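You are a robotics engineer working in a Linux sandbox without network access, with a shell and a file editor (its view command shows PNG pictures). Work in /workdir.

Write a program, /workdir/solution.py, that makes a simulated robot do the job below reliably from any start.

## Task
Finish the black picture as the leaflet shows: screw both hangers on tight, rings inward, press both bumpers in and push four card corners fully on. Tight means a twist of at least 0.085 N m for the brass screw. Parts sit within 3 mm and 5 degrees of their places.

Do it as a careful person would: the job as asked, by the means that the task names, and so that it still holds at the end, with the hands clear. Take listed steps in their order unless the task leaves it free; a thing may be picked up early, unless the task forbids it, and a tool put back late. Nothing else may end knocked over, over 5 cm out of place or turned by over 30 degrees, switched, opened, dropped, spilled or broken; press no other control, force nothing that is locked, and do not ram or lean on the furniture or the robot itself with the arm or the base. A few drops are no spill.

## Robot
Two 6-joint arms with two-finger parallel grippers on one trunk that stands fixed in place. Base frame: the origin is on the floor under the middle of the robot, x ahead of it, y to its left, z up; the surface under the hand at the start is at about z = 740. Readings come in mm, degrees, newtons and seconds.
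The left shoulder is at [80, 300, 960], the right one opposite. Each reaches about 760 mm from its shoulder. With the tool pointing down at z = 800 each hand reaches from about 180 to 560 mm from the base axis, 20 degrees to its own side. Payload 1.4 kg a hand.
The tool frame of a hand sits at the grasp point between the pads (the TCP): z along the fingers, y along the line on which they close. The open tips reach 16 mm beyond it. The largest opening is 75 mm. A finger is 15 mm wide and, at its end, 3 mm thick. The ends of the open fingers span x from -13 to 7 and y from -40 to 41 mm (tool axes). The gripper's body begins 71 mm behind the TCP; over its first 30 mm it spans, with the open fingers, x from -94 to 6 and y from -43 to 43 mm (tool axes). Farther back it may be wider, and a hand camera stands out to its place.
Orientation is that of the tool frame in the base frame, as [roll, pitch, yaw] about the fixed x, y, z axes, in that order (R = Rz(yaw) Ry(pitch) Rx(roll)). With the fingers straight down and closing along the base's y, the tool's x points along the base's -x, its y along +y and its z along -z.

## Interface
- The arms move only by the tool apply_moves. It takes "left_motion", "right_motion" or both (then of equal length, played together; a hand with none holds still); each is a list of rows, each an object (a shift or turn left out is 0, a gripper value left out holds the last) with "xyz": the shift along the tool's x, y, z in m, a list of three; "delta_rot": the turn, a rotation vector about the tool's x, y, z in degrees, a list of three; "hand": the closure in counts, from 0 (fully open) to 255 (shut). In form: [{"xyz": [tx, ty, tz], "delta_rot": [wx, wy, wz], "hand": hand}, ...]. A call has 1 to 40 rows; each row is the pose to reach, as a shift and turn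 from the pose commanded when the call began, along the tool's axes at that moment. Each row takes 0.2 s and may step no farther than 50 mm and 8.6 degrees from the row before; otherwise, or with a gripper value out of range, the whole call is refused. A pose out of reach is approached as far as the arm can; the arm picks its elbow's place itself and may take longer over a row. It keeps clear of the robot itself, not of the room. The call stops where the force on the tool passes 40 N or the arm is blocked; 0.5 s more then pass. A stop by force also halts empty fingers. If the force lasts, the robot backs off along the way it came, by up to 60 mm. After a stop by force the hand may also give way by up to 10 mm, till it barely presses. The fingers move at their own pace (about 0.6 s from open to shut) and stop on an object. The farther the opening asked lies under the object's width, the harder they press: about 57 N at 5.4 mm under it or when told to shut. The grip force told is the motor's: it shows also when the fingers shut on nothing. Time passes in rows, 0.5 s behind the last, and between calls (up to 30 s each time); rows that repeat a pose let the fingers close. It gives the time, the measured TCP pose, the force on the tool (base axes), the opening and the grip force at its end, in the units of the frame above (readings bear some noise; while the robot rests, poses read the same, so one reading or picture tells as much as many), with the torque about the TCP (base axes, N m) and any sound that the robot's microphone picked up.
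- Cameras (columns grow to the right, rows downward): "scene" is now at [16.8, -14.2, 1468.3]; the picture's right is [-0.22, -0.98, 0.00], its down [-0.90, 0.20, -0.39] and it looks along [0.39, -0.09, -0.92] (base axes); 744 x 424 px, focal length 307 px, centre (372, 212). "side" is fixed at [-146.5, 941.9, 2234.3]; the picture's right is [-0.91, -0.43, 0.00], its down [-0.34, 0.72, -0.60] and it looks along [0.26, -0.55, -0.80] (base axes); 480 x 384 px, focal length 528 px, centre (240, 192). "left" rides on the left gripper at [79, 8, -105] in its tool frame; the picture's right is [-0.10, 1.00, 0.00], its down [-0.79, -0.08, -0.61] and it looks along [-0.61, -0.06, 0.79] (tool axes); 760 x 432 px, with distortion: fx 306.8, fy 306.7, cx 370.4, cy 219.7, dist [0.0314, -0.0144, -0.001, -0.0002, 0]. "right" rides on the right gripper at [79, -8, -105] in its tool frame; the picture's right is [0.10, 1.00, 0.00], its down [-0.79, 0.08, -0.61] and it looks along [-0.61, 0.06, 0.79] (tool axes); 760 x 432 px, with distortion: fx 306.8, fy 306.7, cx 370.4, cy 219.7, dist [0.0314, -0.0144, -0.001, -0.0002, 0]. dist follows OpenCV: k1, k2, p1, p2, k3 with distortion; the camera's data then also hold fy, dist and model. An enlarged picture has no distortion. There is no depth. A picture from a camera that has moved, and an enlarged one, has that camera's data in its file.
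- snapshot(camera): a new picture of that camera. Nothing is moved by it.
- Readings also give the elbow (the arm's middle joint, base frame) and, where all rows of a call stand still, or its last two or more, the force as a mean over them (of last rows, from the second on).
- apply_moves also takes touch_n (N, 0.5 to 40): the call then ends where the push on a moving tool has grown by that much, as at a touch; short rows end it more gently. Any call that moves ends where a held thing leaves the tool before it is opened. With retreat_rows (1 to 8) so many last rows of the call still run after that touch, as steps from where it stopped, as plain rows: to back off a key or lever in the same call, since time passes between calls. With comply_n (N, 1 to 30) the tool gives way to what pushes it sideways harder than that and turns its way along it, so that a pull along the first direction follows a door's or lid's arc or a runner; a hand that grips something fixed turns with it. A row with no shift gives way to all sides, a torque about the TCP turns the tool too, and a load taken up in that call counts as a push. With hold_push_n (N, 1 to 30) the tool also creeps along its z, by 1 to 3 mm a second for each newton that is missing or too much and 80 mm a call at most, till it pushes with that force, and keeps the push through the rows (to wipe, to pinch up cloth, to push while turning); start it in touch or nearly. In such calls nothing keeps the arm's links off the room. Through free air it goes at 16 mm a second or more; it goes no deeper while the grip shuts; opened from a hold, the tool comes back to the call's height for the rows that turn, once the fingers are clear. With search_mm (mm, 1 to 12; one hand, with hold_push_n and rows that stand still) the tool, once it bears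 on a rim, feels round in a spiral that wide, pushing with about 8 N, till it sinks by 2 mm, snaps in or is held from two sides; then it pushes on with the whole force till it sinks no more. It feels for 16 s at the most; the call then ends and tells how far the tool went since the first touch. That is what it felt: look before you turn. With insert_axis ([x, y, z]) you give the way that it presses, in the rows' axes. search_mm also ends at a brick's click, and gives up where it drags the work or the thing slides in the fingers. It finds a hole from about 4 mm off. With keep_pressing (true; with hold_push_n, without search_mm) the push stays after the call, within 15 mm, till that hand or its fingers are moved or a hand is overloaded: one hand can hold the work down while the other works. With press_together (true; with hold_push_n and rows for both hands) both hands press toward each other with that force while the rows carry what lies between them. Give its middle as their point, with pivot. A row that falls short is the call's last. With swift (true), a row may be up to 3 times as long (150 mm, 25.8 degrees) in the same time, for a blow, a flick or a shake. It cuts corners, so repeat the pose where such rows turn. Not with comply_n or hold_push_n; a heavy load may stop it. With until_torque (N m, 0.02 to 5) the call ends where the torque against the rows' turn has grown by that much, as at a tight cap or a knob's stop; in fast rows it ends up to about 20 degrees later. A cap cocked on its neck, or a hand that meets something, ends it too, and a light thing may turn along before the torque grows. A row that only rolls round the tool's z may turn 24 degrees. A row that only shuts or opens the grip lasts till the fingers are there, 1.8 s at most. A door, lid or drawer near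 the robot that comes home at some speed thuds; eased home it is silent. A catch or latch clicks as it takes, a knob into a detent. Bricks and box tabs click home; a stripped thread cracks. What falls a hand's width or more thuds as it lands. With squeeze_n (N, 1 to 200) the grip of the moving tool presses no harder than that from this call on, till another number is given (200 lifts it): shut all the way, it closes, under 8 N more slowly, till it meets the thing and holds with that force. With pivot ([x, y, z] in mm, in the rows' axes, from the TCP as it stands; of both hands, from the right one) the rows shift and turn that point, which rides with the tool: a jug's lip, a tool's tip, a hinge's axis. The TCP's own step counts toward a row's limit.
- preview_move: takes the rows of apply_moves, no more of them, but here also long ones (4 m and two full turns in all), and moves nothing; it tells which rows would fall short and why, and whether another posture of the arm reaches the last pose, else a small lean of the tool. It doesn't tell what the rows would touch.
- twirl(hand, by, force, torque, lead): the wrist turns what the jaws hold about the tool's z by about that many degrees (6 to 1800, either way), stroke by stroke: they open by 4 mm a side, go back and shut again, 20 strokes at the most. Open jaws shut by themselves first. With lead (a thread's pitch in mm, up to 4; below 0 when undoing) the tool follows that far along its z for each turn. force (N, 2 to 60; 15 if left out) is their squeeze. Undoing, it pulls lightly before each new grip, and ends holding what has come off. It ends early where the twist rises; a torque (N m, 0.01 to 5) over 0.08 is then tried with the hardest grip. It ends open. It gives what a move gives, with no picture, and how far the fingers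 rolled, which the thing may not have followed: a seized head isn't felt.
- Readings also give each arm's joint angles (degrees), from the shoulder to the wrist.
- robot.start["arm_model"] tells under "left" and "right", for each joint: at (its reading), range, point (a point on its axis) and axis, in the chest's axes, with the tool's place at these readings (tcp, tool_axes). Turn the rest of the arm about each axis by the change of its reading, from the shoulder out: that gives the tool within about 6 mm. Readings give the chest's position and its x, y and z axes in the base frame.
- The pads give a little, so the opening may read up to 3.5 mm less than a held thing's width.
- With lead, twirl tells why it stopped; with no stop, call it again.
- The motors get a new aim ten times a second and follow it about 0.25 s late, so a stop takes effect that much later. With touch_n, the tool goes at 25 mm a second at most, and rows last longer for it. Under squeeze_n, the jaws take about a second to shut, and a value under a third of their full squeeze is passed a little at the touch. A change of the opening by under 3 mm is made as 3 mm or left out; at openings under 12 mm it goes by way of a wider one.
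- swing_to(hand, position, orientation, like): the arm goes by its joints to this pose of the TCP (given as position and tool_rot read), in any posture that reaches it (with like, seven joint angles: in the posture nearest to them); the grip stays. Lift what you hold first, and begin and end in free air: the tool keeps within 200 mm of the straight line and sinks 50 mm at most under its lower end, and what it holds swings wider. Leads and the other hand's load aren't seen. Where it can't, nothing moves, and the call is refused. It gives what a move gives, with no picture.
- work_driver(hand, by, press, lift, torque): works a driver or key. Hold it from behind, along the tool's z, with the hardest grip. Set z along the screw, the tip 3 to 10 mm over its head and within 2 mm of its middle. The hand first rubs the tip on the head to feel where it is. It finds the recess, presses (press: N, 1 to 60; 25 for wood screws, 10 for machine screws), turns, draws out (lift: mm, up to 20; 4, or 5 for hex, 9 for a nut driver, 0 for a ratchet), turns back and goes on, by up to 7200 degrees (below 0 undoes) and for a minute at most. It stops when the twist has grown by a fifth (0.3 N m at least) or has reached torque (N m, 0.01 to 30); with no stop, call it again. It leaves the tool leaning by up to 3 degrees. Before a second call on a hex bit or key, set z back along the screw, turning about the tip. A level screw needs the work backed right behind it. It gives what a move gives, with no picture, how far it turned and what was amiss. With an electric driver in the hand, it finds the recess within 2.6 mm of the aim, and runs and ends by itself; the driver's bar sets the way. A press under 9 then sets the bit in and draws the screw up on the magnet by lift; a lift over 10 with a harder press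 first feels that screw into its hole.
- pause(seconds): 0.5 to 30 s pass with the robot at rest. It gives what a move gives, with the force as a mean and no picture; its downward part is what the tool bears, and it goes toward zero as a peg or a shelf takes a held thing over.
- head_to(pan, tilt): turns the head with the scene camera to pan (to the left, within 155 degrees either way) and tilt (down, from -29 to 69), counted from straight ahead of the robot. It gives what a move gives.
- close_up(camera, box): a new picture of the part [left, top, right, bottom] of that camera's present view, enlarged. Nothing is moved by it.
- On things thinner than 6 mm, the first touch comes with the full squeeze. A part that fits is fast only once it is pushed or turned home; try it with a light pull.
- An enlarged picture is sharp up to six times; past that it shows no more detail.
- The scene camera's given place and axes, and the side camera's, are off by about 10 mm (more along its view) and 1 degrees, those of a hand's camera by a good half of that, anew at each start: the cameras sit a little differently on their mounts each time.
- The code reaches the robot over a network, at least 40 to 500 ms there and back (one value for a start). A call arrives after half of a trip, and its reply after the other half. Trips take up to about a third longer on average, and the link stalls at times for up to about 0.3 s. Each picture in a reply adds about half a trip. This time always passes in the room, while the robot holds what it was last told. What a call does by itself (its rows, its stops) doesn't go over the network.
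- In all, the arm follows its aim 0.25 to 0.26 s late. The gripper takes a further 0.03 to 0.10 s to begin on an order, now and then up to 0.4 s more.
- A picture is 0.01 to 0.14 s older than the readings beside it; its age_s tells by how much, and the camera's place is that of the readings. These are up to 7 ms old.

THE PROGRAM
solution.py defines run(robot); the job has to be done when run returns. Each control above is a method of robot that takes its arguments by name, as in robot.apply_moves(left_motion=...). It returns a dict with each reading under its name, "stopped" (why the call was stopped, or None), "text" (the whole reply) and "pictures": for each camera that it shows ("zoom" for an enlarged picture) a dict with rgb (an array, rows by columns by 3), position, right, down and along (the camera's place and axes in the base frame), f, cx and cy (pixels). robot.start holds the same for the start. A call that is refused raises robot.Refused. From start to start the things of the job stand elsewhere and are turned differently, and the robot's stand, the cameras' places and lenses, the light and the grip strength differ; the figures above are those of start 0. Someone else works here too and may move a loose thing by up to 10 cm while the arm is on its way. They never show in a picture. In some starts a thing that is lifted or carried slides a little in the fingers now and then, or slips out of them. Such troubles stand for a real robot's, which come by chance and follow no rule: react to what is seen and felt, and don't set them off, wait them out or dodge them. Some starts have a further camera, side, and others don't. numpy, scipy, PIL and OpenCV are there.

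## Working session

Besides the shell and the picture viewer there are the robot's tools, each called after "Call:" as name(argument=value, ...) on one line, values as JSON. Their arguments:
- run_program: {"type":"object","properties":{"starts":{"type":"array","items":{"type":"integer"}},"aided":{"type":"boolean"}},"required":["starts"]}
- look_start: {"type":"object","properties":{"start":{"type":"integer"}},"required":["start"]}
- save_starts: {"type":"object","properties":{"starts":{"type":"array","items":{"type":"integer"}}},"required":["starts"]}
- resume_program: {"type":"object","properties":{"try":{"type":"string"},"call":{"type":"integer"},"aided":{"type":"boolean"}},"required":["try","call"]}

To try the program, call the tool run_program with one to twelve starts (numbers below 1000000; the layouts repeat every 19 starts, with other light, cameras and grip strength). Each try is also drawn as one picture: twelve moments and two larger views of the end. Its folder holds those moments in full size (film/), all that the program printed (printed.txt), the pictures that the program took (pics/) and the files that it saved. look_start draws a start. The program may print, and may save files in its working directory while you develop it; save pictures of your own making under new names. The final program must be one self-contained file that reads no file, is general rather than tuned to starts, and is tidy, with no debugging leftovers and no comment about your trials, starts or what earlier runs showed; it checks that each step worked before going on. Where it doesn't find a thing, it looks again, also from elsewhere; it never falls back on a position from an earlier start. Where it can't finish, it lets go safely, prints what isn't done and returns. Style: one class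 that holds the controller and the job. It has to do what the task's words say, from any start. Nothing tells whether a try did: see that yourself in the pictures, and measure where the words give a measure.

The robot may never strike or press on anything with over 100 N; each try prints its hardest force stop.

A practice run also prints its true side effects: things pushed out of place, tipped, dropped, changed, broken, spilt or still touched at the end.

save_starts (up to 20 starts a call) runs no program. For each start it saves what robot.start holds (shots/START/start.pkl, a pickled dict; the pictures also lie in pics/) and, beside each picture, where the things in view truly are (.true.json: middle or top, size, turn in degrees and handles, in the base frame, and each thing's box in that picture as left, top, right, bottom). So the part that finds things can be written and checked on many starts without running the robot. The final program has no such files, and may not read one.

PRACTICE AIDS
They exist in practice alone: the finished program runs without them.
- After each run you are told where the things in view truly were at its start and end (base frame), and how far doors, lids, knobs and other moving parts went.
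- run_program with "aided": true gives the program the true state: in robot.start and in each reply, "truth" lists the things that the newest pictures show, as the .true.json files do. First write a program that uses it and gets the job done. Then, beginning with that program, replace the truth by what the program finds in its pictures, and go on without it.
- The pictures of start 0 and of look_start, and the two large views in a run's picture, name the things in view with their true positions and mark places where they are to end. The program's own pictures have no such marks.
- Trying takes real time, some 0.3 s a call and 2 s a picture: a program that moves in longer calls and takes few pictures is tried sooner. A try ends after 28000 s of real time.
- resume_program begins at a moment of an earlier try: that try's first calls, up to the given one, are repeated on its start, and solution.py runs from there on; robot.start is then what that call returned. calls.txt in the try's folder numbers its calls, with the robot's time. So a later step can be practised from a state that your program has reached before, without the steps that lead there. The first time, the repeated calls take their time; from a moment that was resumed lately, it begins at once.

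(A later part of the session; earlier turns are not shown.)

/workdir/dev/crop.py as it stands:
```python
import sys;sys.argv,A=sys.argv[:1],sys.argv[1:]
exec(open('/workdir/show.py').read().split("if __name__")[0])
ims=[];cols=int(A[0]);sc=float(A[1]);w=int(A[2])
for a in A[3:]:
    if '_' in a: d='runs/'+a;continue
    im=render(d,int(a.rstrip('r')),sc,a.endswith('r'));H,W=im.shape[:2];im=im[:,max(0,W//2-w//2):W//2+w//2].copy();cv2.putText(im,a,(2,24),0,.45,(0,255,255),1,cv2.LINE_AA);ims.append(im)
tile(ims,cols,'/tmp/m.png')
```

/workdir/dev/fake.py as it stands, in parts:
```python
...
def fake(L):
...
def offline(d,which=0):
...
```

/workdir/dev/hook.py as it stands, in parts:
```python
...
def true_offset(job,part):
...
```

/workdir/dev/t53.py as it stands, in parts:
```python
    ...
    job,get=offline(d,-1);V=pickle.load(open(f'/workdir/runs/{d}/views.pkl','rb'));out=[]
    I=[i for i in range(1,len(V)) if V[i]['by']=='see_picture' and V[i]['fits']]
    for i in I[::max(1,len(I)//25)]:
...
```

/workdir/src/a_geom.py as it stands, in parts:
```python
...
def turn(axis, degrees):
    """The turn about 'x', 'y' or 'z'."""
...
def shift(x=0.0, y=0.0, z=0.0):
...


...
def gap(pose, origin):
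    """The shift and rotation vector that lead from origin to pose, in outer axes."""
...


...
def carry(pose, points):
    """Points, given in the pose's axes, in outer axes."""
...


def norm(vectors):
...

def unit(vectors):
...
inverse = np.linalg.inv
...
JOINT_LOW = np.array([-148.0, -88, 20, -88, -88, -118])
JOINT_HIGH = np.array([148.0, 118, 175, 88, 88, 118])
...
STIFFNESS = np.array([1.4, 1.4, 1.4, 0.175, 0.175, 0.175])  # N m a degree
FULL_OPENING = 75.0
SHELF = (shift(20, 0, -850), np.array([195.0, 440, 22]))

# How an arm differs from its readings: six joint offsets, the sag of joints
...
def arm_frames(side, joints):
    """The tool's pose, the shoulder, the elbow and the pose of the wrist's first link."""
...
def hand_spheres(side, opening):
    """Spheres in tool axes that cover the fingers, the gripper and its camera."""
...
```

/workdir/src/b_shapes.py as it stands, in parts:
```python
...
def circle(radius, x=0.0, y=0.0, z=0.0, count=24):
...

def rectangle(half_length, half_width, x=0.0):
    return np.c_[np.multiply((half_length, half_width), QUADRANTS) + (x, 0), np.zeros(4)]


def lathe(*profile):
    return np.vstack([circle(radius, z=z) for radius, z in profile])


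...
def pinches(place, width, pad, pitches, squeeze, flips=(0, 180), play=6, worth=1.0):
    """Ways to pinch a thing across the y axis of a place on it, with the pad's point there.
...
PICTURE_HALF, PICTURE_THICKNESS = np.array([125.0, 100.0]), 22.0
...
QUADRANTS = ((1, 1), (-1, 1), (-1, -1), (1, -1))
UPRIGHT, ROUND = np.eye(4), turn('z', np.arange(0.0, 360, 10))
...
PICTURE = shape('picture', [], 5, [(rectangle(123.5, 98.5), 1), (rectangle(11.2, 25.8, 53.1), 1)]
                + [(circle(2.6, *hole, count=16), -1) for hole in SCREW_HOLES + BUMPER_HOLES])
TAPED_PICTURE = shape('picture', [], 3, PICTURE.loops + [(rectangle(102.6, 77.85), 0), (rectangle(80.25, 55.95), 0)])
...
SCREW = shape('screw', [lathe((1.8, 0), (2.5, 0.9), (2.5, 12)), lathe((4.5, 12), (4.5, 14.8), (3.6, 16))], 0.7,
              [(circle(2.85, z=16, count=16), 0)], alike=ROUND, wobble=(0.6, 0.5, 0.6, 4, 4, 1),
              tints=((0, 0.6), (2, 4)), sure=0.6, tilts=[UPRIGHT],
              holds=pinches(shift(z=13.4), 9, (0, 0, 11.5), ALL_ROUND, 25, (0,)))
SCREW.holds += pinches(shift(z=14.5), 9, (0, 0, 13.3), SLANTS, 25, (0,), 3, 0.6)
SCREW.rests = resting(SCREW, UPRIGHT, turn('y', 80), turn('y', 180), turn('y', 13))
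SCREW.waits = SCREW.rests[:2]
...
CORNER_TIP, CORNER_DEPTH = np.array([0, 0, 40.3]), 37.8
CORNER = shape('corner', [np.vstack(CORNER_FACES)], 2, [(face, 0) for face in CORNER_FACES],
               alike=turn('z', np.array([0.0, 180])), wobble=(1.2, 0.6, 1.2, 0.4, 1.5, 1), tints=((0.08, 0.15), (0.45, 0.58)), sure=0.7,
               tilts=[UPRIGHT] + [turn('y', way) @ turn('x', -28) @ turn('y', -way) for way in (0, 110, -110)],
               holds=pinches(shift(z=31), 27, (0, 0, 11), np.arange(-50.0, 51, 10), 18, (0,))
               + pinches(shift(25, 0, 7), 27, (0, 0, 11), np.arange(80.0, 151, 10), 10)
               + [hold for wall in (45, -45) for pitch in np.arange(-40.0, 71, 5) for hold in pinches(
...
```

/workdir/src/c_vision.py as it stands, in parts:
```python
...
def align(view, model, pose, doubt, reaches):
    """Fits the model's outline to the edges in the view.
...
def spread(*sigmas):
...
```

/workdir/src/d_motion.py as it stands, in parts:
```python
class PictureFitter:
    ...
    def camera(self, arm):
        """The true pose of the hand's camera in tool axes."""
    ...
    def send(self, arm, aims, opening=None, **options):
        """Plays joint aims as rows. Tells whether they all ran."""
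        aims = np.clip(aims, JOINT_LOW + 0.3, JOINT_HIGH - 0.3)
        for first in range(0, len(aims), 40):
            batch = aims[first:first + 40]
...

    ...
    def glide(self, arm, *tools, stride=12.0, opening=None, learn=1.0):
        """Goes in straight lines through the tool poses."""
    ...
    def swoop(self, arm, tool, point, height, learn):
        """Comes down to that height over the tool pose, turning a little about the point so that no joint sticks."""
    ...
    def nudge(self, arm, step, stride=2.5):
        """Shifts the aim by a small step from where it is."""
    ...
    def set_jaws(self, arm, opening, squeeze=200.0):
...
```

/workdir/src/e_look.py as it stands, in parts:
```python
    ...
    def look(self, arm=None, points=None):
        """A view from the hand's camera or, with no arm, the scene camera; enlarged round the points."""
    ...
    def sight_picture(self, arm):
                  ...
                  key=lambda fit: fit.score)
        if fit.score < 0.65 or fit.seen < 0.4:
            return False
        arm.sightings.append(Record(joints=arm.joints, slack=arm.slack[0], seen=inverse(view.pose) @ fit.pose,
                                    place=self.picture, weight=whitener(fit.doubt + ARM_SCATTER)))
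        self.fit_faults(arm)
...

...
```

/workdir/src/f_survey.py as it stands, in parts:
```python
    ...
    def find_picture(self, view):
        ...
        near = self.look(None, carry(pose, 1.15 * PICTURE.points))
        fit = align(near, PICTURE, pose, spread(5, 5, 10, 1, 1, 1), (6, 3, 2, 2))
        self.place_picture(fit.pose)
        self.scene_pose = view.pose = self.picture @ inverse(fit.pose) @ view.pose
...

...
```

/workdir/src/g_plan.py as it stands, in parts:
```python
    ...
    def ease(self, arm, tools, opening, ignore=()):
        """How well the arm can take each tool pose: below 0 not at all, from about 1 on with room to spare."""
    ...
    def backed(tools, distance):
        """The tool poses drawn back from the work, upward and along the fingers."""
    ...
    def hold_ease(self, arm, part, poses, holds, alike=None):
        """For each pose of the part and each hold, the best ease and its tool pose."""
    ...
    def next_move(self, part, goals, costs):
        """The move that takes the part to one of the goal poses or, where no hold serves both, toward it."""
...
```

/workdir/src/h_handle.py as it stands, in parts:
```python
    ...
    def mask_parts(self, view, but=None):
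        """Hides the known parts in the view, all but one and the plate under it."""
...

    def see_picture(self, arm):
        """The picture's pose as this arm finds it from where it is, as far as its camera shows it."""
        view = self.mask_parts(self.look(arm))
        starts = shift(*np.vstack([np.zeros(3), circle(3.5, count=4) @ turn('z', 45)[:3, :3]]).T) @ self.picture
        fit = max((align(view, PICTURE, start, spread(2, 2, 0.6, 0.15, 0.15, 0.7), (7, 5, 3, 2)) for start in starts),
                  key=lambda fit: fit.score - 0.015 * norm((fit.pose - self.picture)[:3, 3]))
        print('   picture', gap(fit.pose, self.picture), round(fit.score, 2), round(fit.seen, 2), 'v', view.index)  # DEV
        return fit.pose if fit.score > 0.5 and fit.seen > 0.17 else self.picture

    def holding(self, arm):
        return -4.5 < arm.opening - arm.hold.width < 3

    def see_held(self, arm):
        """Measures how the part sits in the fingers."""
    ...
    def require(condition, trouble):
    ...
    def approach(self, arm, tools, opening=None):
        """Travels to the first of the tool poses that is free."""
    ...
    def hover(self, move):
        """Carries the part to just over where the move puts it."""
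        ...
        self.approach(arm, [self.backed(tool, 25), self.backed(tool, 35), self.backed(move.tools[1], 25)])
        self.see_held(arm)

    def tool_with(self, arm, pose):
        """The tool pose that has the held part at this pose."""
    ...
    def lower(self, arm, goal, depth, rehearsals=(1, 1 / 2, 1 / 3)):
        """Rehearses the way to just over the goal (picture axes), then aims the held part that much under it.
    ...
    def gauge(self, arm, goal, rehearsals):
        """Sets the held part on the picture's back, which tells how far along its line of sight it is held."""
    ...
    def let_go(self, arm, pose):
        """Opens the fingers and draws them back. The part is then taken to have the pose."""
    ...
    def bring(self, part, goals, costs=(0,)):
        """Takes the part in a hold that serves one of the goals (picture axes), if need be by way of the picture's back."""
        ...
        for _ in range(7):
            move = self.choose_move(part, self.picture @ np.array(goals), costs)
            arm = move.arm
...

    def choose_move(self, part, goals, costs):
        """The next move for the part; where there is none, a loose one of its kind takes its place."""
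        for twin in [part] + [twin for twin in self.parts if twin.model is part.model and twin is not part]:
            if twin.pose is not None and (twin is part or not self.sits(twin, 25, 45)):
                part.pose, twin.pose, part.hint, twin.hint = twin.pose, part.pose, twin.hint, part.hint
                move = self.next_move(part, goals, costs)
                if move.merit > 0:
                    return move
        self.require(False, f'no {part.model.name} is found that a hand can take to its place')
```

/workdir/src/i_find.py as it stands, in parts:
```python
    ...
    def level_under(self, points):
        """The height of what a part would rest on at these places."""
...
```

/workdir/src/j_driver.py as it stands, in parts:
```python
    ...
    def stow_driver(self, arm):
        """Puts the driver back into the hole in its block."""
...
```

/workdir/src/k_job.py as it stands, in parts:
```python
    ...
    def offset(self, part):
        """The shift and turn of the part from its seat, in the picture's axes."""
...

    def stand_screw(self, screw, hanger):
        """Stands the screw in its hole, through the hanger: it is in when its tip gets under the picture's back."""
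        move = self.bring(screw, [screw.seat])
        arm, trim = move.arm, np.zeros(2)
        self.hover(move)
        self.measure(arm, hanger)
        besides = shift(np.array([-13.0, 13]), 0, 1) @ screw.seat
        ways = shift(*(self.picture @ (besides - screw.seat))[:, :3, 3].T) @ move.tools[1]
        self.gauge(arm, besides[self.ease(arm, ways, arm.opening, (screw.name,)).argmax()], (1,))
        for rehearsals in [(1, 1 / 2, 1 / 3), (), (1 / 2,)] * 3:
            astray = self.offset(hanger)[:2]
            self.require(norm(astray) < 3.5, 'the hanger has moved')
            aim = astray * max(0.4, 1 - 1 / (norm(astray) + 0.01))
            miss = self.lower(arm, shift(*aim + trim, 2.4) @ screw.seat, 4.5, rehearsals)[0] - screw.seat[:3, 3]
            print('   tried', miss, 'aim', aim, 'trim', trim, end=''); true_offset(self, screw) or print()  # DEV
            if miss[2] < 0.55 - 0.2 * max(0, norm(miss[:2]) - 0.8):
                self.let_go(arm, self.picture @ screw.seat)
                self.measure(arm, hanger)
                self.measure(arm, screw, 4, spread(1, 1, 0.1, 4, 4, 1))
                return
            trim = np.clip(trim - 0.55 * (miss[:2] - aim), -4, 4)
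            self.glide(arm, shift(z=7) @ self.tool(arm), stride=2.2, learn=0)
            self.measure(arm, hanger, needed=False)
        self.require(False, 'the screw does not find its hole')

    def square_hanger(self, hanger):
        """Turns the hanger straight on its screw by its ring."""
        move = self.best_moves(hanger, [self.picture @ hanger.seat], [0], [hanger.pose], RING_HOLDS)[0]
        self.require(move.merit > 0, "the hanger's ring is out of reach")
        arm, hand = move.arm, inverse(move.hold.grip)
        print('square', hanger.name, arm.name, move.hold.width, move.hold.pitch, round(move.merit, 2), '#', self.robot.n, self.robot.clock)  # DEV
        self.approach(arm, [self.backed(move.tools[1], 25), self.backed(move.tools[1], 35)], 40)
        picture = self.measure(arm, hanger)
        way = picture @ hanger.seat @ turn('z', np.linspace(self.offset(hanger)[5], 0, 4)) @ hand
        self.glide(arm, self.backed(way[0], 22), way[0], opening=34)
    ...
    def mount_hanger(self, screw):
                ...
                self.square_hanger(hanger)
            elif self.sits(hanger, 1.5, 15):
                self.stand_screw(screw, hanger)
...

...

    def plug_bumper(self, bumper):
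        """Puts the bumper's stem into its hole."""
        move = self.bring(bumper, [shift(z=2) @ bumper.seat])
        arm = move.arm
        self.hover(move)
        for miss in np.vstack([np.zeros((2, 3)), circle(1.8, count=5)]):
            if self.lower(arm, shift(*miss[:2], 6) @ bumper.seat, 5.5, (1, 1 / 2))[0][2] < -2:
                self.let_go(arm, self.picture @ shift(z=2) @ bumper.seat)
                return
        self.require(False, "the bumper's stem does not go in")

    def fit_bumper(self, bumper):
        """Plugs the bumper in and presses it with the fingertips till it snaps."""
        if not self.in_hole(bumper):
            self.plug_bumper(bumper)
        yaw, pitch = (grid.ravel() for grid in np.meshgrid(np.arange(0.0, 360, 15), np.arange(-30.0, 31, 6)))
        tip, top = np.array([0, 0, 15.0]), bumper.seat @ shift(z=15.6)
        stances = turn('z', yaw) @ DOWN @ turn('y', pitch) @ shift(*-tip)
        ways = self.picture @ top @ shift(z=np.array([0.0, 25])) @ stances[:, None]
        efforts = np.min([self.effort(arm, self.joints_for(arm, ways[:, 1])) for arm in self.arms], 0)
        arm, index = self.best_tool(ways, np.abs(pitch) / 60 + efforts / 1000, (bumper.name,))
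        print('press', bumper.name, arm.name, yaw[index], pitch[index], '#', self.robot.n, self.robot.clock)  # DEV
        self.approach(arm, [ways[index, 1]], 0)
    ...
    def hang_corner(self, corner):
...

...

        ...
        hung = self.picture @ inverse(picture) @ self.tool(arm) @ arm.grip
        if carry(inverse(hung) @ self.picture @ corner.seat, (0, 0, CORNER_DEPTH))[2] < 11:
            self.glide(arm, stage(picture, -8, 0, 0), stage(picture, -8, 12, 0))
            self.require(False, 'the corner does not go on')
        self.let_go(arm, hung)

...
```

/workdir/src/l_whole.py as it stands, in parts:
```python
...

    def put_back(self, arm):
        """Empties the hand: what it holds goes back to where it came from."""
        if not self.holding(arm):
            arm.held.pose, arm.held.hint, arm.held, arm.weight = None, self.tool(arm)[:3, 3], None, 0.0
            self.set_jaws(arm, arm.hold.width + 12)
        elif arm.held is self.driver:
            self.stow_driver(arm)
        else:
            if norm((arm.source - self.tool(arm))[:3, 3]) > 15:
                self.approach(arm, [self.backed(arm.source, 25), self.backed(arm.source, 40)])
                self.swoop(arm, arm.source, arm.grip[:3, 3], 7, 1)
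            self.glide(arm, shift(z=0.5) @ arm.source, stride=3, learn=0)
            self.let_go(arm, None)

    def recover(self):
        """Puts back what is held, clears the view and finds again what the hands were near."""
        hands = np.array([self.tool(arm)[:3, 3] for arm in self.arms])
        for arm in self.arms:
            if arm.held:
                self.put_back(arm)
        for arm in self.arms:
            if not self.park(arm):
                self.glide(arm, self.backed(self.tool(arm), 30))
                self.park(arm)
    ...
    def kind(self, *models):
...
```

```bash
cd /workdir && ./lg 041_start8 371 402 all | cut -c1-160; python3 dev/crop.py 3 0.7 530 041_start8 223 224 225 226 227 228
```

```text
371:STEP fit_corner upper left corner # 459 773.4
372:move upper left corner right 27 -30.0 0.57 relay # 459 773.4
first upper left corner [-0.7 0.8 2.1 0.2 0.5 0.2] 0.97 v 216
see upper left corner [-0.1 -0.1 -0.4 -0.1 0.2 -0.1] 0.9 1.0 v 217
see upper left corner [-0.2 0.1 0.2 0 0.6 0.1] 0.86 1.0 v 218
pinch 0.75 4 w 25.2 [1.4 -0.1 1.7 0.3 0.2 0.3]
held [-0.3 -0.2 0.6 -0.1 0.1 0] 0.81 0.81 0.82 25.2 v 219
held [-0.1 0.1 0.8 0 -0.8 0] 0.83 0.83 0.81 25.2 v 220
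379:move upper left corner right 52 -35.0 0.77 # 477 804.2
first upper left corner [-0.3 -12.1 1.7 -0.3 -1.9 -2.6] 0.71 v 221
see upper left corner [1.6 -1.9 -1.9 -0.2 0.3 0.2] 0.62 0.94 v 222
see upper left corner [1.1 -0.7 -0.6 0 0.4 0.2] 0.68 0.85 v 223
pinch 0.59 7 w 51.0 [-0.8 0.2 1.1 0.2 0.1 0.3]
held [-0.5 -0.1 0.3 0.1 0.8 0.8] 0.66 0.66 0.79 51.0 v 224
held [-0.2 -0.1 -0.1 0.1 0.4 0.4] 0.75 0.75 0.79 51.0 v 225
picture [0 0 0 0 0 0] 0.0 0.0 v 226
tilt 11 depth 19 err [4.2 0.8 5.6 0.7 -1.2 -0.1] F [-1.9 -0.2 0.2] w 51.0 # 510
TRUE [23.6 18.4 0] yaw -100.0 tilt 174
held [0.8 0.9 1.9 -0.6 -4.5 -0.6] 0.51 SLID 0.7 0.77 51.0 v 227
upper left corner: row 2 steps farther than a row can; nothing moved
track [0.2 -1.9 0 0 0 0.5] 0.11 0.67 tilt 0.29 v 228
track [8.7 -9.6 0 0 0 -3.4] 0.0 0.91 tilt 2.69 v 229
upper left corner: the picture is not seen to lie level
track [0 -1.9 0 0 0 0.5] 0.0 0.67 tilt 0.8 v 230
track [8.7 -9.5 0 0 0 -3.5] 0.0 0.91 tilt 2.7 v 231
upper left corner: the picture is not seen to lie level
```

View /tmp/m.png

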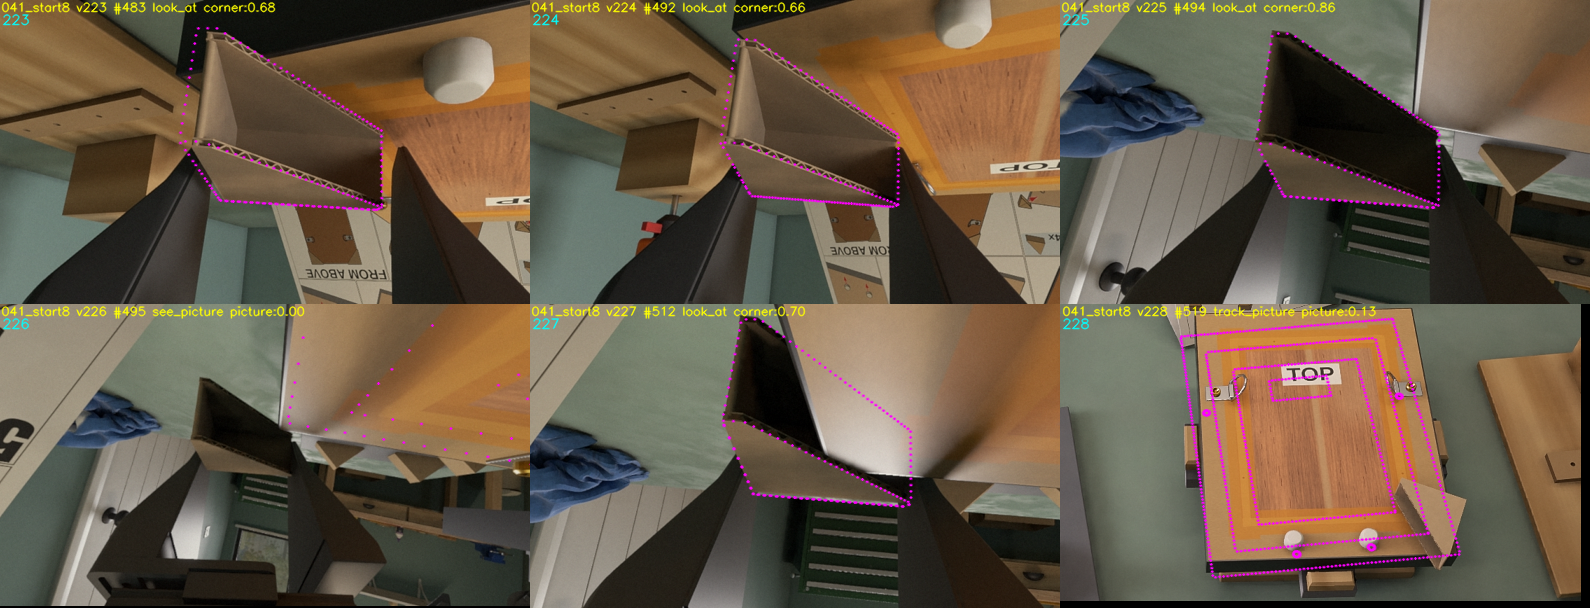

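```bash
cd /workdir && cp -r src /tmp/src_041 && python3 - <<'E'
exec(open('/workdir/sub.py').read())
put('b','rectangle','''
def rectangle(half_length, half_width, x=0.0):
    """A loop of short stretches, so that it may run past a camera."""
    corners = np.c_[np.multiply((half_length, half_width), QUADRANTS) + (x, 0), np.zeros(4)]
    sides = [np.linspace(a, b, int(norm(b - a) / 15), endpoint=False) for a, b in zip(corners, np.roll(corners, -1, 0))]
    return np.roll(np.vstack(sides), 1, 0)
''')
put('h','see_picture','''
    def see_picture(self, arm):
        """The picture's pose as this arm finds it from where it is, as far as its camera shows it."""
        view, fits = self.mask_parts(self.look(arm)), []
        for ring in (np.vstack([np.zeros(3), circle(3, count=5)]), circle(6.5, count=10)):
            fits += [align(view, TAPED_PICTURE, start, spread(2, 2, 0.8, 0.2, 0.2, 0.7), (7, 5, 3, 2))
                     for start in shift(*ring.T) @ self.picture]
            fit = align(view, TAPED_PICTURE, max(fits, key=lambda fit: fit.score).pose, spread(2, 2, 1, 0.3, 0.3, 0.7), (3, 2, 2))
            if fit.score > 0.62:
                break
        print('   picture', gap(fit.pose, self.picture), round(fit.score, 2), round(fit.seen, 2), 'v', view.index)  # DEV
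        return fit.pose if fit.score > 0.42 and fit.seen > 0.07 else self.picture
''')
sub('h','''        self.see_held(arm)
        return (inverse(self.see_picture(arm)) @ self.tool(arm) @ np.array([arm.grip, self.camera(arm)]))[:, :3, 3]
''','''        return self.locate(arm)

    def locate(self, arm):
        """Where the held part and the camera are, in the picture's axes."""
        self.see_held(arm)
        return (inverse(self.see_picture(arm)) @ self.tool(arm) @ np.array([arm.grip, self.camera(arm)]))[:, :3, 3]

    def rub(self, arm, steps, radius):
        """Slides the held part's tip by the steps (picture axes) and round the last, pressing lightly so that a hole catches it.

        Gives where the part has got to, in the picture's axes.
        """
        steps = np.vstack([steps, steps[-1] + circle(radius, count=8)[np.arange(9 * (radius > 0)) % 8, :2], steps[-1]])
        arm.weight = -1.0
        ran = self.glide(arm, *shift(*self.picture[:3, :2] @ steps.T) @ self.tool(arm), stride=1.2, learn=0)
        arm.weight = 0.0
        self.require(ran, 'something is in the way')
        return self.locate(arm)[0]

    def tug(self, arm, place):
        """Lifts the held part a little from its place (picture axes). Tells whether it stays fast on the picture."""
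        tool = self.tool(arm)
        picture = shift(*(tool @ arm.grip)[:3, 3] - carry(self.picture, place)) @ self.picture
        self.glide(arm, shift(z=6) @ tool, stride=2.2, learn=0)
        self.see_held(arm)
        view, hinge = self.mask_parts(self.look(arm)), shift(y=-np.sign(place[1]) * PICTURE_HALF[1])
        tipped = picture @ hinge @ turn('x', np.sign(place[1]) * np.arange(0, 2, 0.6)) @ inverse(hinge)
        fit = max((align(view, TAPED_PICTURE, start, spread(2, 2, 2, 1, 1, 1), (8, 6, 4, 3, 2, 2)) for start in tipped),
                  key=lambda fit: fit.score)
        rise = (inverse(fit.pose if fit.score > 0.42 else picture) @ self.tool(arm) @ arm.grip)[2, 3] - place[2]
        print('   tug', round(rise, 2), round(fit.score, 2), 'read', round((self.tool(arm) - tool)[2, 3], 2))  # DEV
        if rise < 1:
            self.glide(arm, tool, stride=2.2, learn=0)
        return rise < 1
''')
put('k','stand_screw','''
    def stand_screw(self, screw, hanger):
        """Stands the screw in its hole, through the hanger: it is in when its tip gets under the picture's back."""
        move = self.bring(screw, [screw.seat])
        arm, seat, trim = move.arm, screw.seat[:3, 3], np.zeros(2)
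        self.hover(move)
        self.measure(arm, hanger)
        besides = shift(np.array([-13.0, 13]), 0, 1) @ screw.seat
        ways = shift(*(self.picture @ (besides - screw.seat))[:, :3, 3].T) @ move.tools[1]
        self.gauge(arm, besides[self.ease(arm, ways, arm.opening, (screw.name,)).argmax()], (1,))

        def is_in(miss):
            return miss[2] < 0.5 - 0.2 * max(0, norm(miss[:2]) - 0.8)

        for rehearsals in [(1, 1 / 2), (), (1 / 2,)] * 2:
            astray = self.offset(hanger)[:2]
            self.require(norm(astray) < 5, 'the hanger has moved')
            aim = astray * max(0.4, 1 - 0.6 / (norm(astray) + 0.01))
            miss = self.lower(arm, shift(*aim + trim, 2.4) @ screw.seat, 3, rehearsals)[0] - seat
            print('   tried', miss, 'aim', aim, 'trim', trim, end=''); true_offset(self, screw) or print()  # DEV
            trim = np.clip(trim - 0.55 * (miss[:2] - aim), -4, 4)
            for radius in (0, 1.5, 2.5):
                if not is_in(miss) and (miss[2] < 1.7 or radius < 2):
                    miss = self.rub(arm, np.array([aim * (miss[2] > 1.7), (0, 0)]) - miss[:2], radius) - seat
                    print('   rubbed', miss, radius, end=''); true_offset(self, screw) or print()  # DEV
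            if is_in(miss) or self.tug(arm, seat + miss):
                self.let_go(arm, self.picture @ screw.seat)
                self.measure(arm, screw, 4, spread(1, 1, 0.1, 4, 4, 1))
                hanger.pose = shift(*(screw.pose - hanger.pose)[:2, 3]) @ hanger.pose
                self.measure(arm, hanger, 8)
                return
            self.measure(arm, hanger, 6, needed=False)
        self.require(False, 'the screw does not find its hole')
''')
put('k','plug_bumper','''
    def plug_bumper(self, bumper):
        """Puts the bumper's stem into its hole."""
        move = self.bring(bumper, [shift(z=2) @ bumper.seat])
        arm, mouth, trim = move.arm, shift(z=6) @ bumper.seat, np.zeros(2)
        self.hover(move)
        for rehearsals in [(1, 1 / 2), (), (1 / 2,)] * 2:
            place, eye = self.lower(arm, shift(*trim) @ mouth, 4, rehearsals)
            hole = mouth[:3, 3] + (place - eye) * np.clip(place[2], -1, 1) / (place - eye)[2]
            trim = np.clip(trim + 0.55 * (hole - place)[:2], -4, 4)
            print('   tried', place - mouth[:3, 3], place - hole, end=''); true_offset(self, bumper) or print()  # DEV
            for radius in (0, 2, 3.5):
                if place[2] > -1.8:
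                    place = self.rub(arm, (hole - place)[None, :2], radius)
                    print('   rubbed', place - hole, radius, end=''); true_offset(self, bumper) or print()  # DEV
            if place[2] < -1.8:
                self.nudge(arm, (0, 0, -4.8 - place[2]))
                self.let_go(arm, self.picture @ shift(z=2) @ bumper.seat)
                return
            self.glide(arm, shift(z=6) @ self.tool(arm), stride=2.2, learn=0)
        self.require(False, "the bumper's stem does not go in")
''')
sub('k','''        if carry(inverse(hung) @ self.picture @ corner.seat, (0, 0, CORNER_DEPTH))[2] < 11:
            self.glide(arm, stage(picture, -8, 0, 0), stage(picture, -8, 12, 0))
            self.require(False, 'the corner does not go on')
''','''        self.require(carry(inverse(hung) @ self.picture @ corner.seat, (0, 0, CORNER_DEPTH))[2] > 11, 'the corner does not go on')
''')
sub('k','elif self.sits(hanger, 1.5, 15):','elif self.sits(hanger, 2.2, 15):')
put('l','put_back','''
    def put_back(self, arm):
        """Empties the hand: what it holds goes back to where it came from, unless it may be in its hole."""
        part = arm.held
        if not self.holding(arm):
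            part.pose, part.hint, arm.held, arm.weight = None, self.tool(arm)[:3, 3], None, 0.0
            self.set_jaws(arm, arm.hold.width + 12)
            return
        if part is self.driver:
            self.stow_driver(arm)
            return
        pose, seat = self.tool(arm) @ arm.grip, self.picture @ part.seat
        away = (pose - seat)[:3, 3]
        if part.model is CORNER and norm(away) < 60 and away[2] < 15:
            way = unit(pose[:3, 2] * (1, 1, 0))
            self.glide(arm, shift(*way * max(0, (carry(seat, CORNER_TIP) - pose[:3, 3]) @ way + 8)) @ self.tool(arm), stride=4)
        if part.model is CORNER or norm(away[:2]) > 3 or away[2] > 3:
            if norm((arm.source - self.tool(arm))[:3, 3]) > 15:
                self.approach(arm, [self.backed(arm.source, 25), self.backed(arm.source, 40)])
                self.swoop(arm, arm.source, arm.grip[:3, 3], 7, 1)
            self.glide(arm, shift(z=0.5) @ arm.source, stride=3, learn=0)
        self.let_go(arm, None)
''')
sub('d','''        aims = np.clip(aims, JOINT_LOW + 0.3, JOINT_HIGH - 0.3)
''','''        aims = np.vstack([arm.aim, np.clip(aims, JOINT_LOW + 0.3, JOINT_HIGH - 0.3)])
        poses = arm_frames(arm.side, aims)[0]
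        counts = 1 + (norm(gap(poses[1:], poses[:-1]).reshape(-1, 2, 3)) / LONGEST_ROW).max(1).astype(int)
        aims = np.vstack([np.linspace(a, b, count + 1)[1:] for a, b, count in zip(aims, aims[1:], counts)])
''')
sub('a','FULL_OPENING = 75.0\n','FULL_OPENING = 75.0\nLONGEST_ROW = (48.0, 8.3)\n')
sub('e','''        if fit.score < 0.65 or fit.seen < 0.4:
            return False
''','''        if fit.score < 0.65 or fit.seen < 0.4:
            return False
        fit = align(view, TAPED_PICTURE, fit.pose, spread(20, 20, 20, 6, 6, 6), (3, 2, 2))
''')
sub('f','''        fit = align(near, PICTURE, pose, spread(5, 5, 10, 1, 1, 1), (6, 3, 2, 2))
''','''        fit = align(near, PICTURE, pose, spread(5, 5, 10, 1, 1, 1), (6, 3, 2))
        fit.pose = align(near, TAPED_PICTURE, fit.pose, spread(5, 5, 10, 1, 1, 1), (3, 2, 2)).pose
''')
E
./lg 041_start40 225 300 | cut -c1-150; cat src/i_find.py
```

```text
slid [0.1 1.3 -0.3 0.1 0 0.2] # 345
OFFSET left hanger [0.2 2 0 0.3 0 0.8] TRUE [0.2 1.8 -0.3] yaw -90.0 tilt 0
229:move left hanger left 21.6 -40.0 0.77 # 357 586.0
swoop [0.7 -1.9 3.7] # 373
swoop [-1 0.3 3.9] # 375
swoop [-0.7 -0.7 0.2] # 377
gauge [-0.1 -0.5 0.3]
slid [-0.1 -1.2 0.2 1 0.1 -0.2] # 380
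slid [-0.2 -0.8 -0.2 0.2 0.5 -0.2] # 387
slid [0 -0.2 -0.3 0.1 0.5 -0.4] # 390
OFFSET left hanger [-0.8 1.1 0 0.2 0 0.7] TRUE [-0.8 0.8 -0.3] yaw -90.0 tilt 0
254:move left screw right 9 35.0 1.08 relay # 394 637.1
held [2.7 0.1 1.5 0 8.5 0.3] 0.25 SLID 0.4 0.7 8.2 v 162
held [-0.1 -0.1 0.1 0.1 -0.2 0] 0.4 0.4 0.69 8.2 v 163
261:move left screw right 9 -35.0 0.86 # 410 671.8
first left screw [-6 -2.6 1.6 -45.9 69.8 55.4] 0.65 v 164
263:move left screw right 9 -35.0 0.85 # 412 677.1
OFFSET left hanger [-0.7 0.3 0 0.5 0 -0.1] TRUE [-0.8 0.8 -0.3] yaw -90.0 tilt 0
swoop [0.3 -0.6 1] # 436
swoop [2.3 -0.1 0.4] # 438
gauge [3 0.1 0.6]
swoop [-1.6 -1.1 1.4] # 442
swoop [1.2 0.1 4.5] # 444
swoop [-0.5 -1.3 2.3] # 446
picture [0.3 3.6 -0.1 0 0.1 0] 0.94 0.19 v 179
swoop [3.1 1.1 0.4] # 448
tried [4.5 2.5 2.5] aim [-0.3 0.1] trim [0 0] TRUE [4.2 1.8 2] yaw 10.0 tilt 0
OFFSET left hanger [-0.6 0.1 0 0.5 0 -1.5] TRUE [0.2 0.8 -0.3] yaw -92.0 tilt 0
swoop [1.5 0.8 -2] # 455
tried [-1.2 -0.7 0.3] aim [-0.3 0.1] trim [-2.6 -1.3] TRUE [-0.8 -0.2 0] yaw 9.0 tilt 0
    # ------------------------------------------------------------ finding the loose parts

    def box_corners(self, box):
        return carry(inverse(box[0]), brick(*np.c_[-box[1], box[1]]))

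    def mask_room(self, view):
        """Hides the arms and the tall things in the view."""
        tall = [SHELF] + [box for name, box in self.boxes.items() if name in ('leaflet', 'driver', 'block')]
        pieces = [self.box_corners(box) for box in tall]
        for arm in self.arms:
            _, shoulder, elbow, _ = arm_frames(arm.side, arm.joints)
            if norm(view.pose[:3, 3] - self.tool(arm)[:3, 3]) > 160:
                balls = np.vstack([np.c_[self.spheres(arm, arm.joints)], beads(shoulder - (0, 0, 50), elbow, 7, 45)])
                pieces += [ball[:3] + circle(ball[3] + 4) @ view.pose[:3, :3].T for ball in balls]
        for piece in pieces:
            piece = np.linspace(piece[:, None], piece, 9).reshape(-1, 3) if len(piece) == 8 else piece
            ahead = carry(inverse(view.pose), piece)[:, 2] > 25
            hide(view, [piece[ahead]] if ahead.sum() > 2 else [])
        return view

    def level_under(self, points):
        """The height of what a part would rest on at these places."""
        levels = np.full(np.shape(points)[:-1], TABLE_Z)
        for name in ('parts board', 'corner board', 'rack', 'block', 'picture'):
            top = self.box_corners(self.boxes[name])[1::2, 2].mean()
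            levels[self.box_distance(self.boxes[name], points * (1, 1, 0) + (0, 0, top - 2)) < 0] = top
        return levels

    def footings(self, view, pixel, model):
        """The places at which the part could stand to show at the pixel."""
        places, around = [], np.vstack([np.zeros(3), circle(0.4 * model.radius + 2, count=6)])
        line = np.vstack([on_level(view, pixel, z) for z in np.arange(TABLE_Z, PICTURE_Z + 30, 4)])
        for level in np.unique(self.level_under(line[:, None] + around)):
            middle = on_level(view, pixel, level + 0.45 * model.radius + 2)[0]
            if level in self.level_under(middle + around) and self.in_sight(view.pose[:3, 3], middle, ('fence',), -6):
                places.append(shift(*middle[:2], level))
        return places

    @staticmethod
    def shows_stem(view, pose):
        """Whether a bumper on end has its stem up; its other end is smooth."""
        middle = carry(pose, (0, 0, 10.8)) + (0, 0, 5.3)
        near = aimed_view(view, middle, np.clip(5.3 * unit(view.pose[:3, 3] - middle)[2] - 1.5, 1.3, 2.9), 0.4)
        shade = np.log(blur(near.image.mean(2), 0.8) + 8)
        ramp = np.c_[np.indices(shade.shape).reshape(2, -1).T, np.ones(shade.size)]
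        return np.std(shade.ravel() - ramp @ np.linalg.pinv(ramp) @ shade.ravel()) > 0.05

    def identify(self, view, model, pixel, guess=None):
        """The best fit of the part near the pixel, posed like the guess or resting in any way."""
        best, cases = Record(score=0.0), [] if guess is None else [(guess[None], -0.06)]
        for (rank, rest), place in itertools.product(enumerate(model.rests), self.footings(view, pixel, model)):
            yaws = np.arange(0.0, 360 / len(model.alike) if abs(rest[2, 2]) > 0.99 else 360, 12 if model.radius > 15 else 20)
            cases.append((place @ turn('z', yaws) @ rest, 0.08 if rank and model.alike is ROUND else 0))
        reach, level = (0.8 * model.radius, 7) if guess is None else (17, 1.5)
        for poses, handicap in cases:
            for rough, start in search(view, model, poses, reach, model.pitch / 2, 2, level):
                if rough < max(0.25, 0.6 * best.score):
                    continue
                fit = align(view, model, start, spread(2, 2, 2 / level, 2, 2, 6), self.reaches(view, model, start))
                agreement, colour = likeness(view, model, fit.pose)
                fit.model, fit.score = model, 0.35 * fit.score * fit.seen + 0.65 * agreement - handicap
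                fit.score -= 2 * norm(np.clip(tints(colour), *model.tints) - tints(colour))
                if model is BUMPER and abs(start[2, 2]) > 0.95 and unit((view.pose - start)[:3, 3])[2] > 0.6:
                    fit.score += max(handicap, 0) - 0.35 * (self.shows_stem(view, fit.pose) != (start[2, 2] < 0))
                best = max(best, fit, key=lambda fit: fit.score)
        return best

    @staticmethod
    def busy_spots(view):
        """The pixels round which edges run many ways."""
        grain = norm(on_level(view, np.array(view.hidden.shape[::-1]) / 2, BOARD_Z) - view.pose[:3, 3])[0] / view.focal[0]
        field = edge_field(view.image, 5.0) * (view.hidden == 0)
        size, real, imaginary = np.moveaxis(blur(np.dstack([abs(field), field.real, field.imag]), 4 / grain), -1, 0)
        busy = size - np.hypot(real, imaginary)
        peaks = (busy == cv2.dilate(busy, np.ones((int(18 / grain),) * 2))) & (busy > 0.22) & (view.hidden == 0)
        return np.argwhere(peaks)[np.argsort(-busy[peaks]), ::-1].astype(float)[:14]

    def spot(self, view, models):
        """Fits of the models to whatever stands out in the view and is not known."""
        fits = []
        for pixel in self.busy_spots(self.mask_parts(self.mask_room(view))):
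            for model in models:
                fit = self.identify(view, model, pixel)
                if fit.score > model.sure - 0.15:
                    print('   spot', model.name, fit.pose[:3, 3], fit.pose[2, 2].round(2), round(fit.score, 2), 'v', view.index)  # DEV
                    fits.append(fit)
                if fit.score > 0.75:
                    break
        return fits

    def claim(self, fits, allowance):
        """Gives the best of the fits to the parts whose places aren't known."""
        for fit in sorted(fits, key=lambda fit: -fit.score):
            model, middle = fit.model, carry(fit.pose, fit.model.middle)
            doubt = 0.1 * sum(norm(middle - place) < 12 for place in self.let_downs)
            taken = any(norm(middle - carry(part.pose, part.model.middle)) < 0.55 * (model.radius + part.model.radius)
                        for part in self.parts if part.pose is not None and {model.name, part.model.name} != {'hanger', 'screw'})
            missing = [part for part in self.parts if part.model is model and part.pose is None]
            if missing and not taken and fit.score - doubt > model.sure - allowance:
                min(missing, key=lambda part: norm(part.hint - middle)).pose = fit.pose

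    def scan(self, parts, by_hand=False):
        """Looks for the parts round their hints with the scene camera, and then with the hands' where that can't see."""
        models = [model for model in (SCREW, BUMPER, HANGER, CORNER) if any(part.model is model for part in parts)]
        radius = max(model.radius for model in models)
        places = carry(self.picture, brick(np.arange(-260, 221, 20), np.arange(-560, 521, 20), (0,)))
        places[:, 2] = self.level_under(places) + 8
        chance = sum(np.exp(-(norm((places - part.hint)[:, :2]) / 170)**2) for part in parts if part.pose is None)
        unseen, fits = np.ones(len(places), bool), []
        for hand_held, reach in ((False, 55 + 1.8 * radius), (True, 60 + radius))[:1 + by_hand]:
            untried = unseen & (hand_held | self.in_sight(np.broadcast_to(self.scene_pose[:3, 3], places.shape), places, margin=0))
            for _ in range(9):
                wanted = [model for model in models if any(part.model is model and part.pose is None for part in parts)]
                gain = (norm(places[:, None] - places[untried]) < 1.1 * reach) @ (chance * untried)[untried]
                if not wanted or gain.max() < 0.5:
                    break
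                centre = places[gain.argmax()]
                untried &= norm(places - centre) > 0.7 * reach
                arm = self.peer(centre, (230.0, 280.0)) if hand_held else None
                if hand_held and not arm:
                    continue
                view = self.look(arm, centre + brick((-reach, reach), (-reach, reach), (0,)))
                fits += self.spot(view, wanted)
                self.claim(fits, 0)
                shown = in_view(view, project(view, places[:, None] + circle(radius, count=6))).all(1)
                unseen &= ~(shown & self.in_sight(np.broadcast_to(view.pose[:3, 3], places.shape), places, margin=0))
                untried &= unseen
            self.claim(fits, 0.15)

    def peer(self, point, distances):
        """Takes a hand's camera to where it looks down on the point. Gives the arm, or None."""
        for arm in sorted(self.arms, key=lambda arm: -arm.side * point[1]):
            self.park(self.other(arm))
            joints, cameras = self.viewpoints(arm, point, distances, 18)
            if len(joints) and self.travel(arm, joints[(300 * cameras[:, 2, 2] + self.effort(arm, joints)).argmin()], FULL_OPENING):
                return arm
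        return None
```

```bash
cd /workdir && ./lg 041_start40 300 352 | grep -v "swoop\|slid" | cut -c1-150; cat > dev/t55.py <<'E'
exec(open('/workdir/dev/fake.py').read())
job,get=offline('041_start40',-1)
print(job.picture[:3,3])
for p in job.kind(SCREW):
    print(p.name,None if p.pose is None else (carry(inverse(job.picture),p.pose[:3,3]),p.pose[:3,2]),p.relays,p.setbacks)
p=job.kind(SCREW)[1]
for arm in job.arms:
    for nm,P in(('seat',job.picture@p.seat),('now',p.pose)):
        e,_=job.hold_ease(arm,p,P,SCREW.holds);print(arm.name,nm,[(int(h.pitch),round(x,2)) for h,x in zip(SCREW.holds,e[0].tolist()) if x>0])
print(job.next_move(p,job.picture@np.array([p.seat]),(0,)).merit)
E
python3 dev/t55.py
```

```text
OFFSET left hanger [-0.3 -0.3 0 0.6 0 -1] TRUE [-0.8 0.8 -0.3] yaw -91.0 tilt 0
OFFSET left screw [-0.5 0 0 1 -0.4 0] TRUE [-0.8 -0.2 0] yaw 9.0 tilt 0
305:STEP mount_hanger right screw # 463 753.7
306:move right hanger right 21.6 -30.0 0.71 # 463 753.7
gauge [1.1 0.3 0.8]
OFFSET right hanger [0.6 -0.4 0 0.1 0 0] TRUE [-0.8 0.2 -0.3] yaw 90.0 tilt 0
right screw: no screw is found that a hand can take to its place
336:STEP mount_hanger right screw # 500 814.3
right screw: no screw is found that a hand can take to its place
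341:STEP mount_hanger right screw # 501 814.3
right screw: no screw is found that a hand can take to its place
346:STEP mount_hanger right screw # 502 814.3
right screw: no screw is found that a hand can take to its place
351:STEP mount_hanger right screw # 503 814.3
right screw: no screw is found that a hand can take to its place
[527.73 -66.65 824.  ]
left screw (array([35.22, 85.23, -0.99]), array([-0.01, -0.02,  1.  ])) 1 1
right screw (array([-48.03,  -2.6 ,   1.64]), array([0.39, 0.9 , 0.18])) 0 5
right seat [(-75, 0.27), (-70, 0.31), (-65, 0.36), (-60, 0.38), (-55, 0.4), (-50, 0.5), (-45, 0.7), (-40, 0.92), (-35, 1.13), (-30, 1.15), (-25, 1.14), (-20, 1.11), (-15, 1.08), (-10, 0.18), (0, 0.35), (5, 0.66), (10, 0.93), (15, 1.08), (20, 1.09), (25, 1.1), (30, 1.1), (35, 1.1), (40, 1.09), (45, 1.08), (50, 1.06), (55, 1.02), (60, 0.8), (65, 0.05), (-50, 0.31), (-40, 0.56), (-30, 0.7), (-20, 0.69), (-10, 0.07), (0, 0.26), (10, 0.52), (20, 0.65), (30, 0.66), (40, 0.65), (50, 0.64)]
right now []
left seat [(-50, 0.09)]
left now []
-1.0
```

```bash
cd /workdir && python3 - <<'E'
exec(open('/workdir/sub.py').read())
sub('b','''SCREW.rests =''','''SCREW.holds += [hold for sign in (1, -1) for pitch in np.arange(30.0, 111, 10) for hold in pinches(
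    shift(z=13.4), 9, (sign * np.interp(pitch, (45, 110), (-3.3, 3)) - 0.5, 0, 12.7), [sign * pitch], 25, (0,), 5, 0.9)]
SCREW.rests =''')
put('h','choose_move','''
    def choose_move(self, part, goals, costs):
        """The next move for the part. Where there is none, the fingers may graze what it lies on, or a loose twin takes its place."""
        for twin in [part] + [twin for twin in self.parts if twin.model is part.model and twin is not part]:
            if twin.pose is not None and (twin is part or not self.sits(twin, 25, 45)):
                part.pose, twin.pose, part.hint, twin.hint = twin.pose, part.pose, twin.hint, part.hint
                sunk = self.level_under(carry(part.pose, [part.model.middle]))[0] - carry(part.pose, part.model.points)[:, 2].min()
                for rise in (np.clip(sunk, 0, 2) * (sunk < 3), 1.2):
                    part.pose = shift(z=rise) @ part.pose
                    move = self.next_move(part, goals, costs)
                    if move.merit > 0:
                        return move
                part.pose = shift(z=-1.2) @ part.pose
        self.require(False, f'no {part.model.name} is found that a hand can take to its place')
''')
E
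cat > dev/t56.py <<'E'
exec(open('/workdir/dev/fake.py').read())
for h in SCREW.holds[-18:]:
    T=SCREW.rests[1]@ROUND@inverse(h.grip);T=T[T[:,2,2].argmin()];s=hand_spheres(1,h.opening)[:18];print((int(h.pitch),round(float((carry(T,s[:,:3])[:,2]-s[:,3]).min()),1)),end=' ')
print()
for d in ('041_start40','041_start41','041_start8'):
    job,get=offline(d,0);p=job.kind(SCREW)[1];o=[];t=time.time()
    for yaw in range(0,360,40):
        p.pose=job.picture@shift(-48,0,0)@turn('z',yaw)@SCREW.rests[1];m=job.next_move(p,job.picture@np.array([p.seat]),(0,));o.append(f'{m.merit:.2f}'+(f'{m.arm.name[0]}{m.hold.pitch:.0f}'+'R'*(m.rest is not None) if m.merit>0 else ''))
    print(d,job.picture[:2,3],o,round(time.time()-t))
E
python3 dev/t56.py
```

```text
(30, -4.4) (40, -3.5) (50, -2.1) (60, -0.6) (70, 0.7) (80, 1.7) (90, 0.6) (100, -0.7) (110, -2.2) (-30, -14.0) (-40, -3.5) (-50, -2.1) (-60, -0.6) (-70, 0.7) (-80, 1.7) (-90, 0.6) (-100, -0.7) (-110, -2.2) 
041_start40 [569.14 -65.2 ] ['0.44r-90R', '0.43r-90R', '0.46r-90R', '0.17r-70', '0.16r50', '0.16r50', '0.16r50', '0.34r-70', '0.67r80R'] 13
041_start41 [535.04  41.32] ['-1.00', '-1.00', '-1.00', '-1.00', '-1.00', '0.06r50', '0.06r50', '-1.00', '-1.00'] 10
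041_start8 [ 460.88 -170.05] ['0.33r-70', '0.33r-70', '0.33r-70', '0.33r-70', '0.17r50', '0.17r50', '0.17r50', '0.33r-70', '0.33r-70'] 18
```

```bash
cd /workdir && python3 - <<'E'
exec(open('/workdir/sub.py').read())
sub('b','sign * np.interp(pitch, (45, 110), (-3.3, 3)) - 0.5','sign * np.interp(pitch, (55, 105), (3.6, -3.6)) - 0.5')
E
python3 dev/t56.py; python3 dev/crop.py 4 0.8 400 041_start40 161 162 163 167
```

```text
(30, 0.9) (40, 1.0) (50, 1.1) (60, 1.0) (70, 1.1) (80, 1.7) (90, 1.1) (100, 1.0) (110, 1.1) (-30, -8.7) (-40, 1.0) (-50, 1.1) (-60, 1.0) (-70, 1.1) (-80, 1.7) (-90, 1.1) (-100, 1.0) (-110, 1.1) 
041_start40 [569.14 -65.2 ] ['0.61r-100R', '0.61r-100R', '0.61r-100R', '0.18r-70', '0.79r50', '0.79r50', '0.79r50', '0.79r50', '0.68r80R'] 7
041_start41 [535.04  41.32] ['0.77r-110R', '0.78r-110R', '0.45l-40R', '0.38l30R', '0.62r40R', '0.79r50R', '0.79r50R', '0.64r-40', '-1.00'] 9
041_start8 [ 460.88 -170.05] ['0.99r-80R', '0.99r-80R', '0.99r-80R', '0.79r50', '0.79r50', '0.79r50', '0.79r50', '0.79r50', '0.99r-80R'] 9
```

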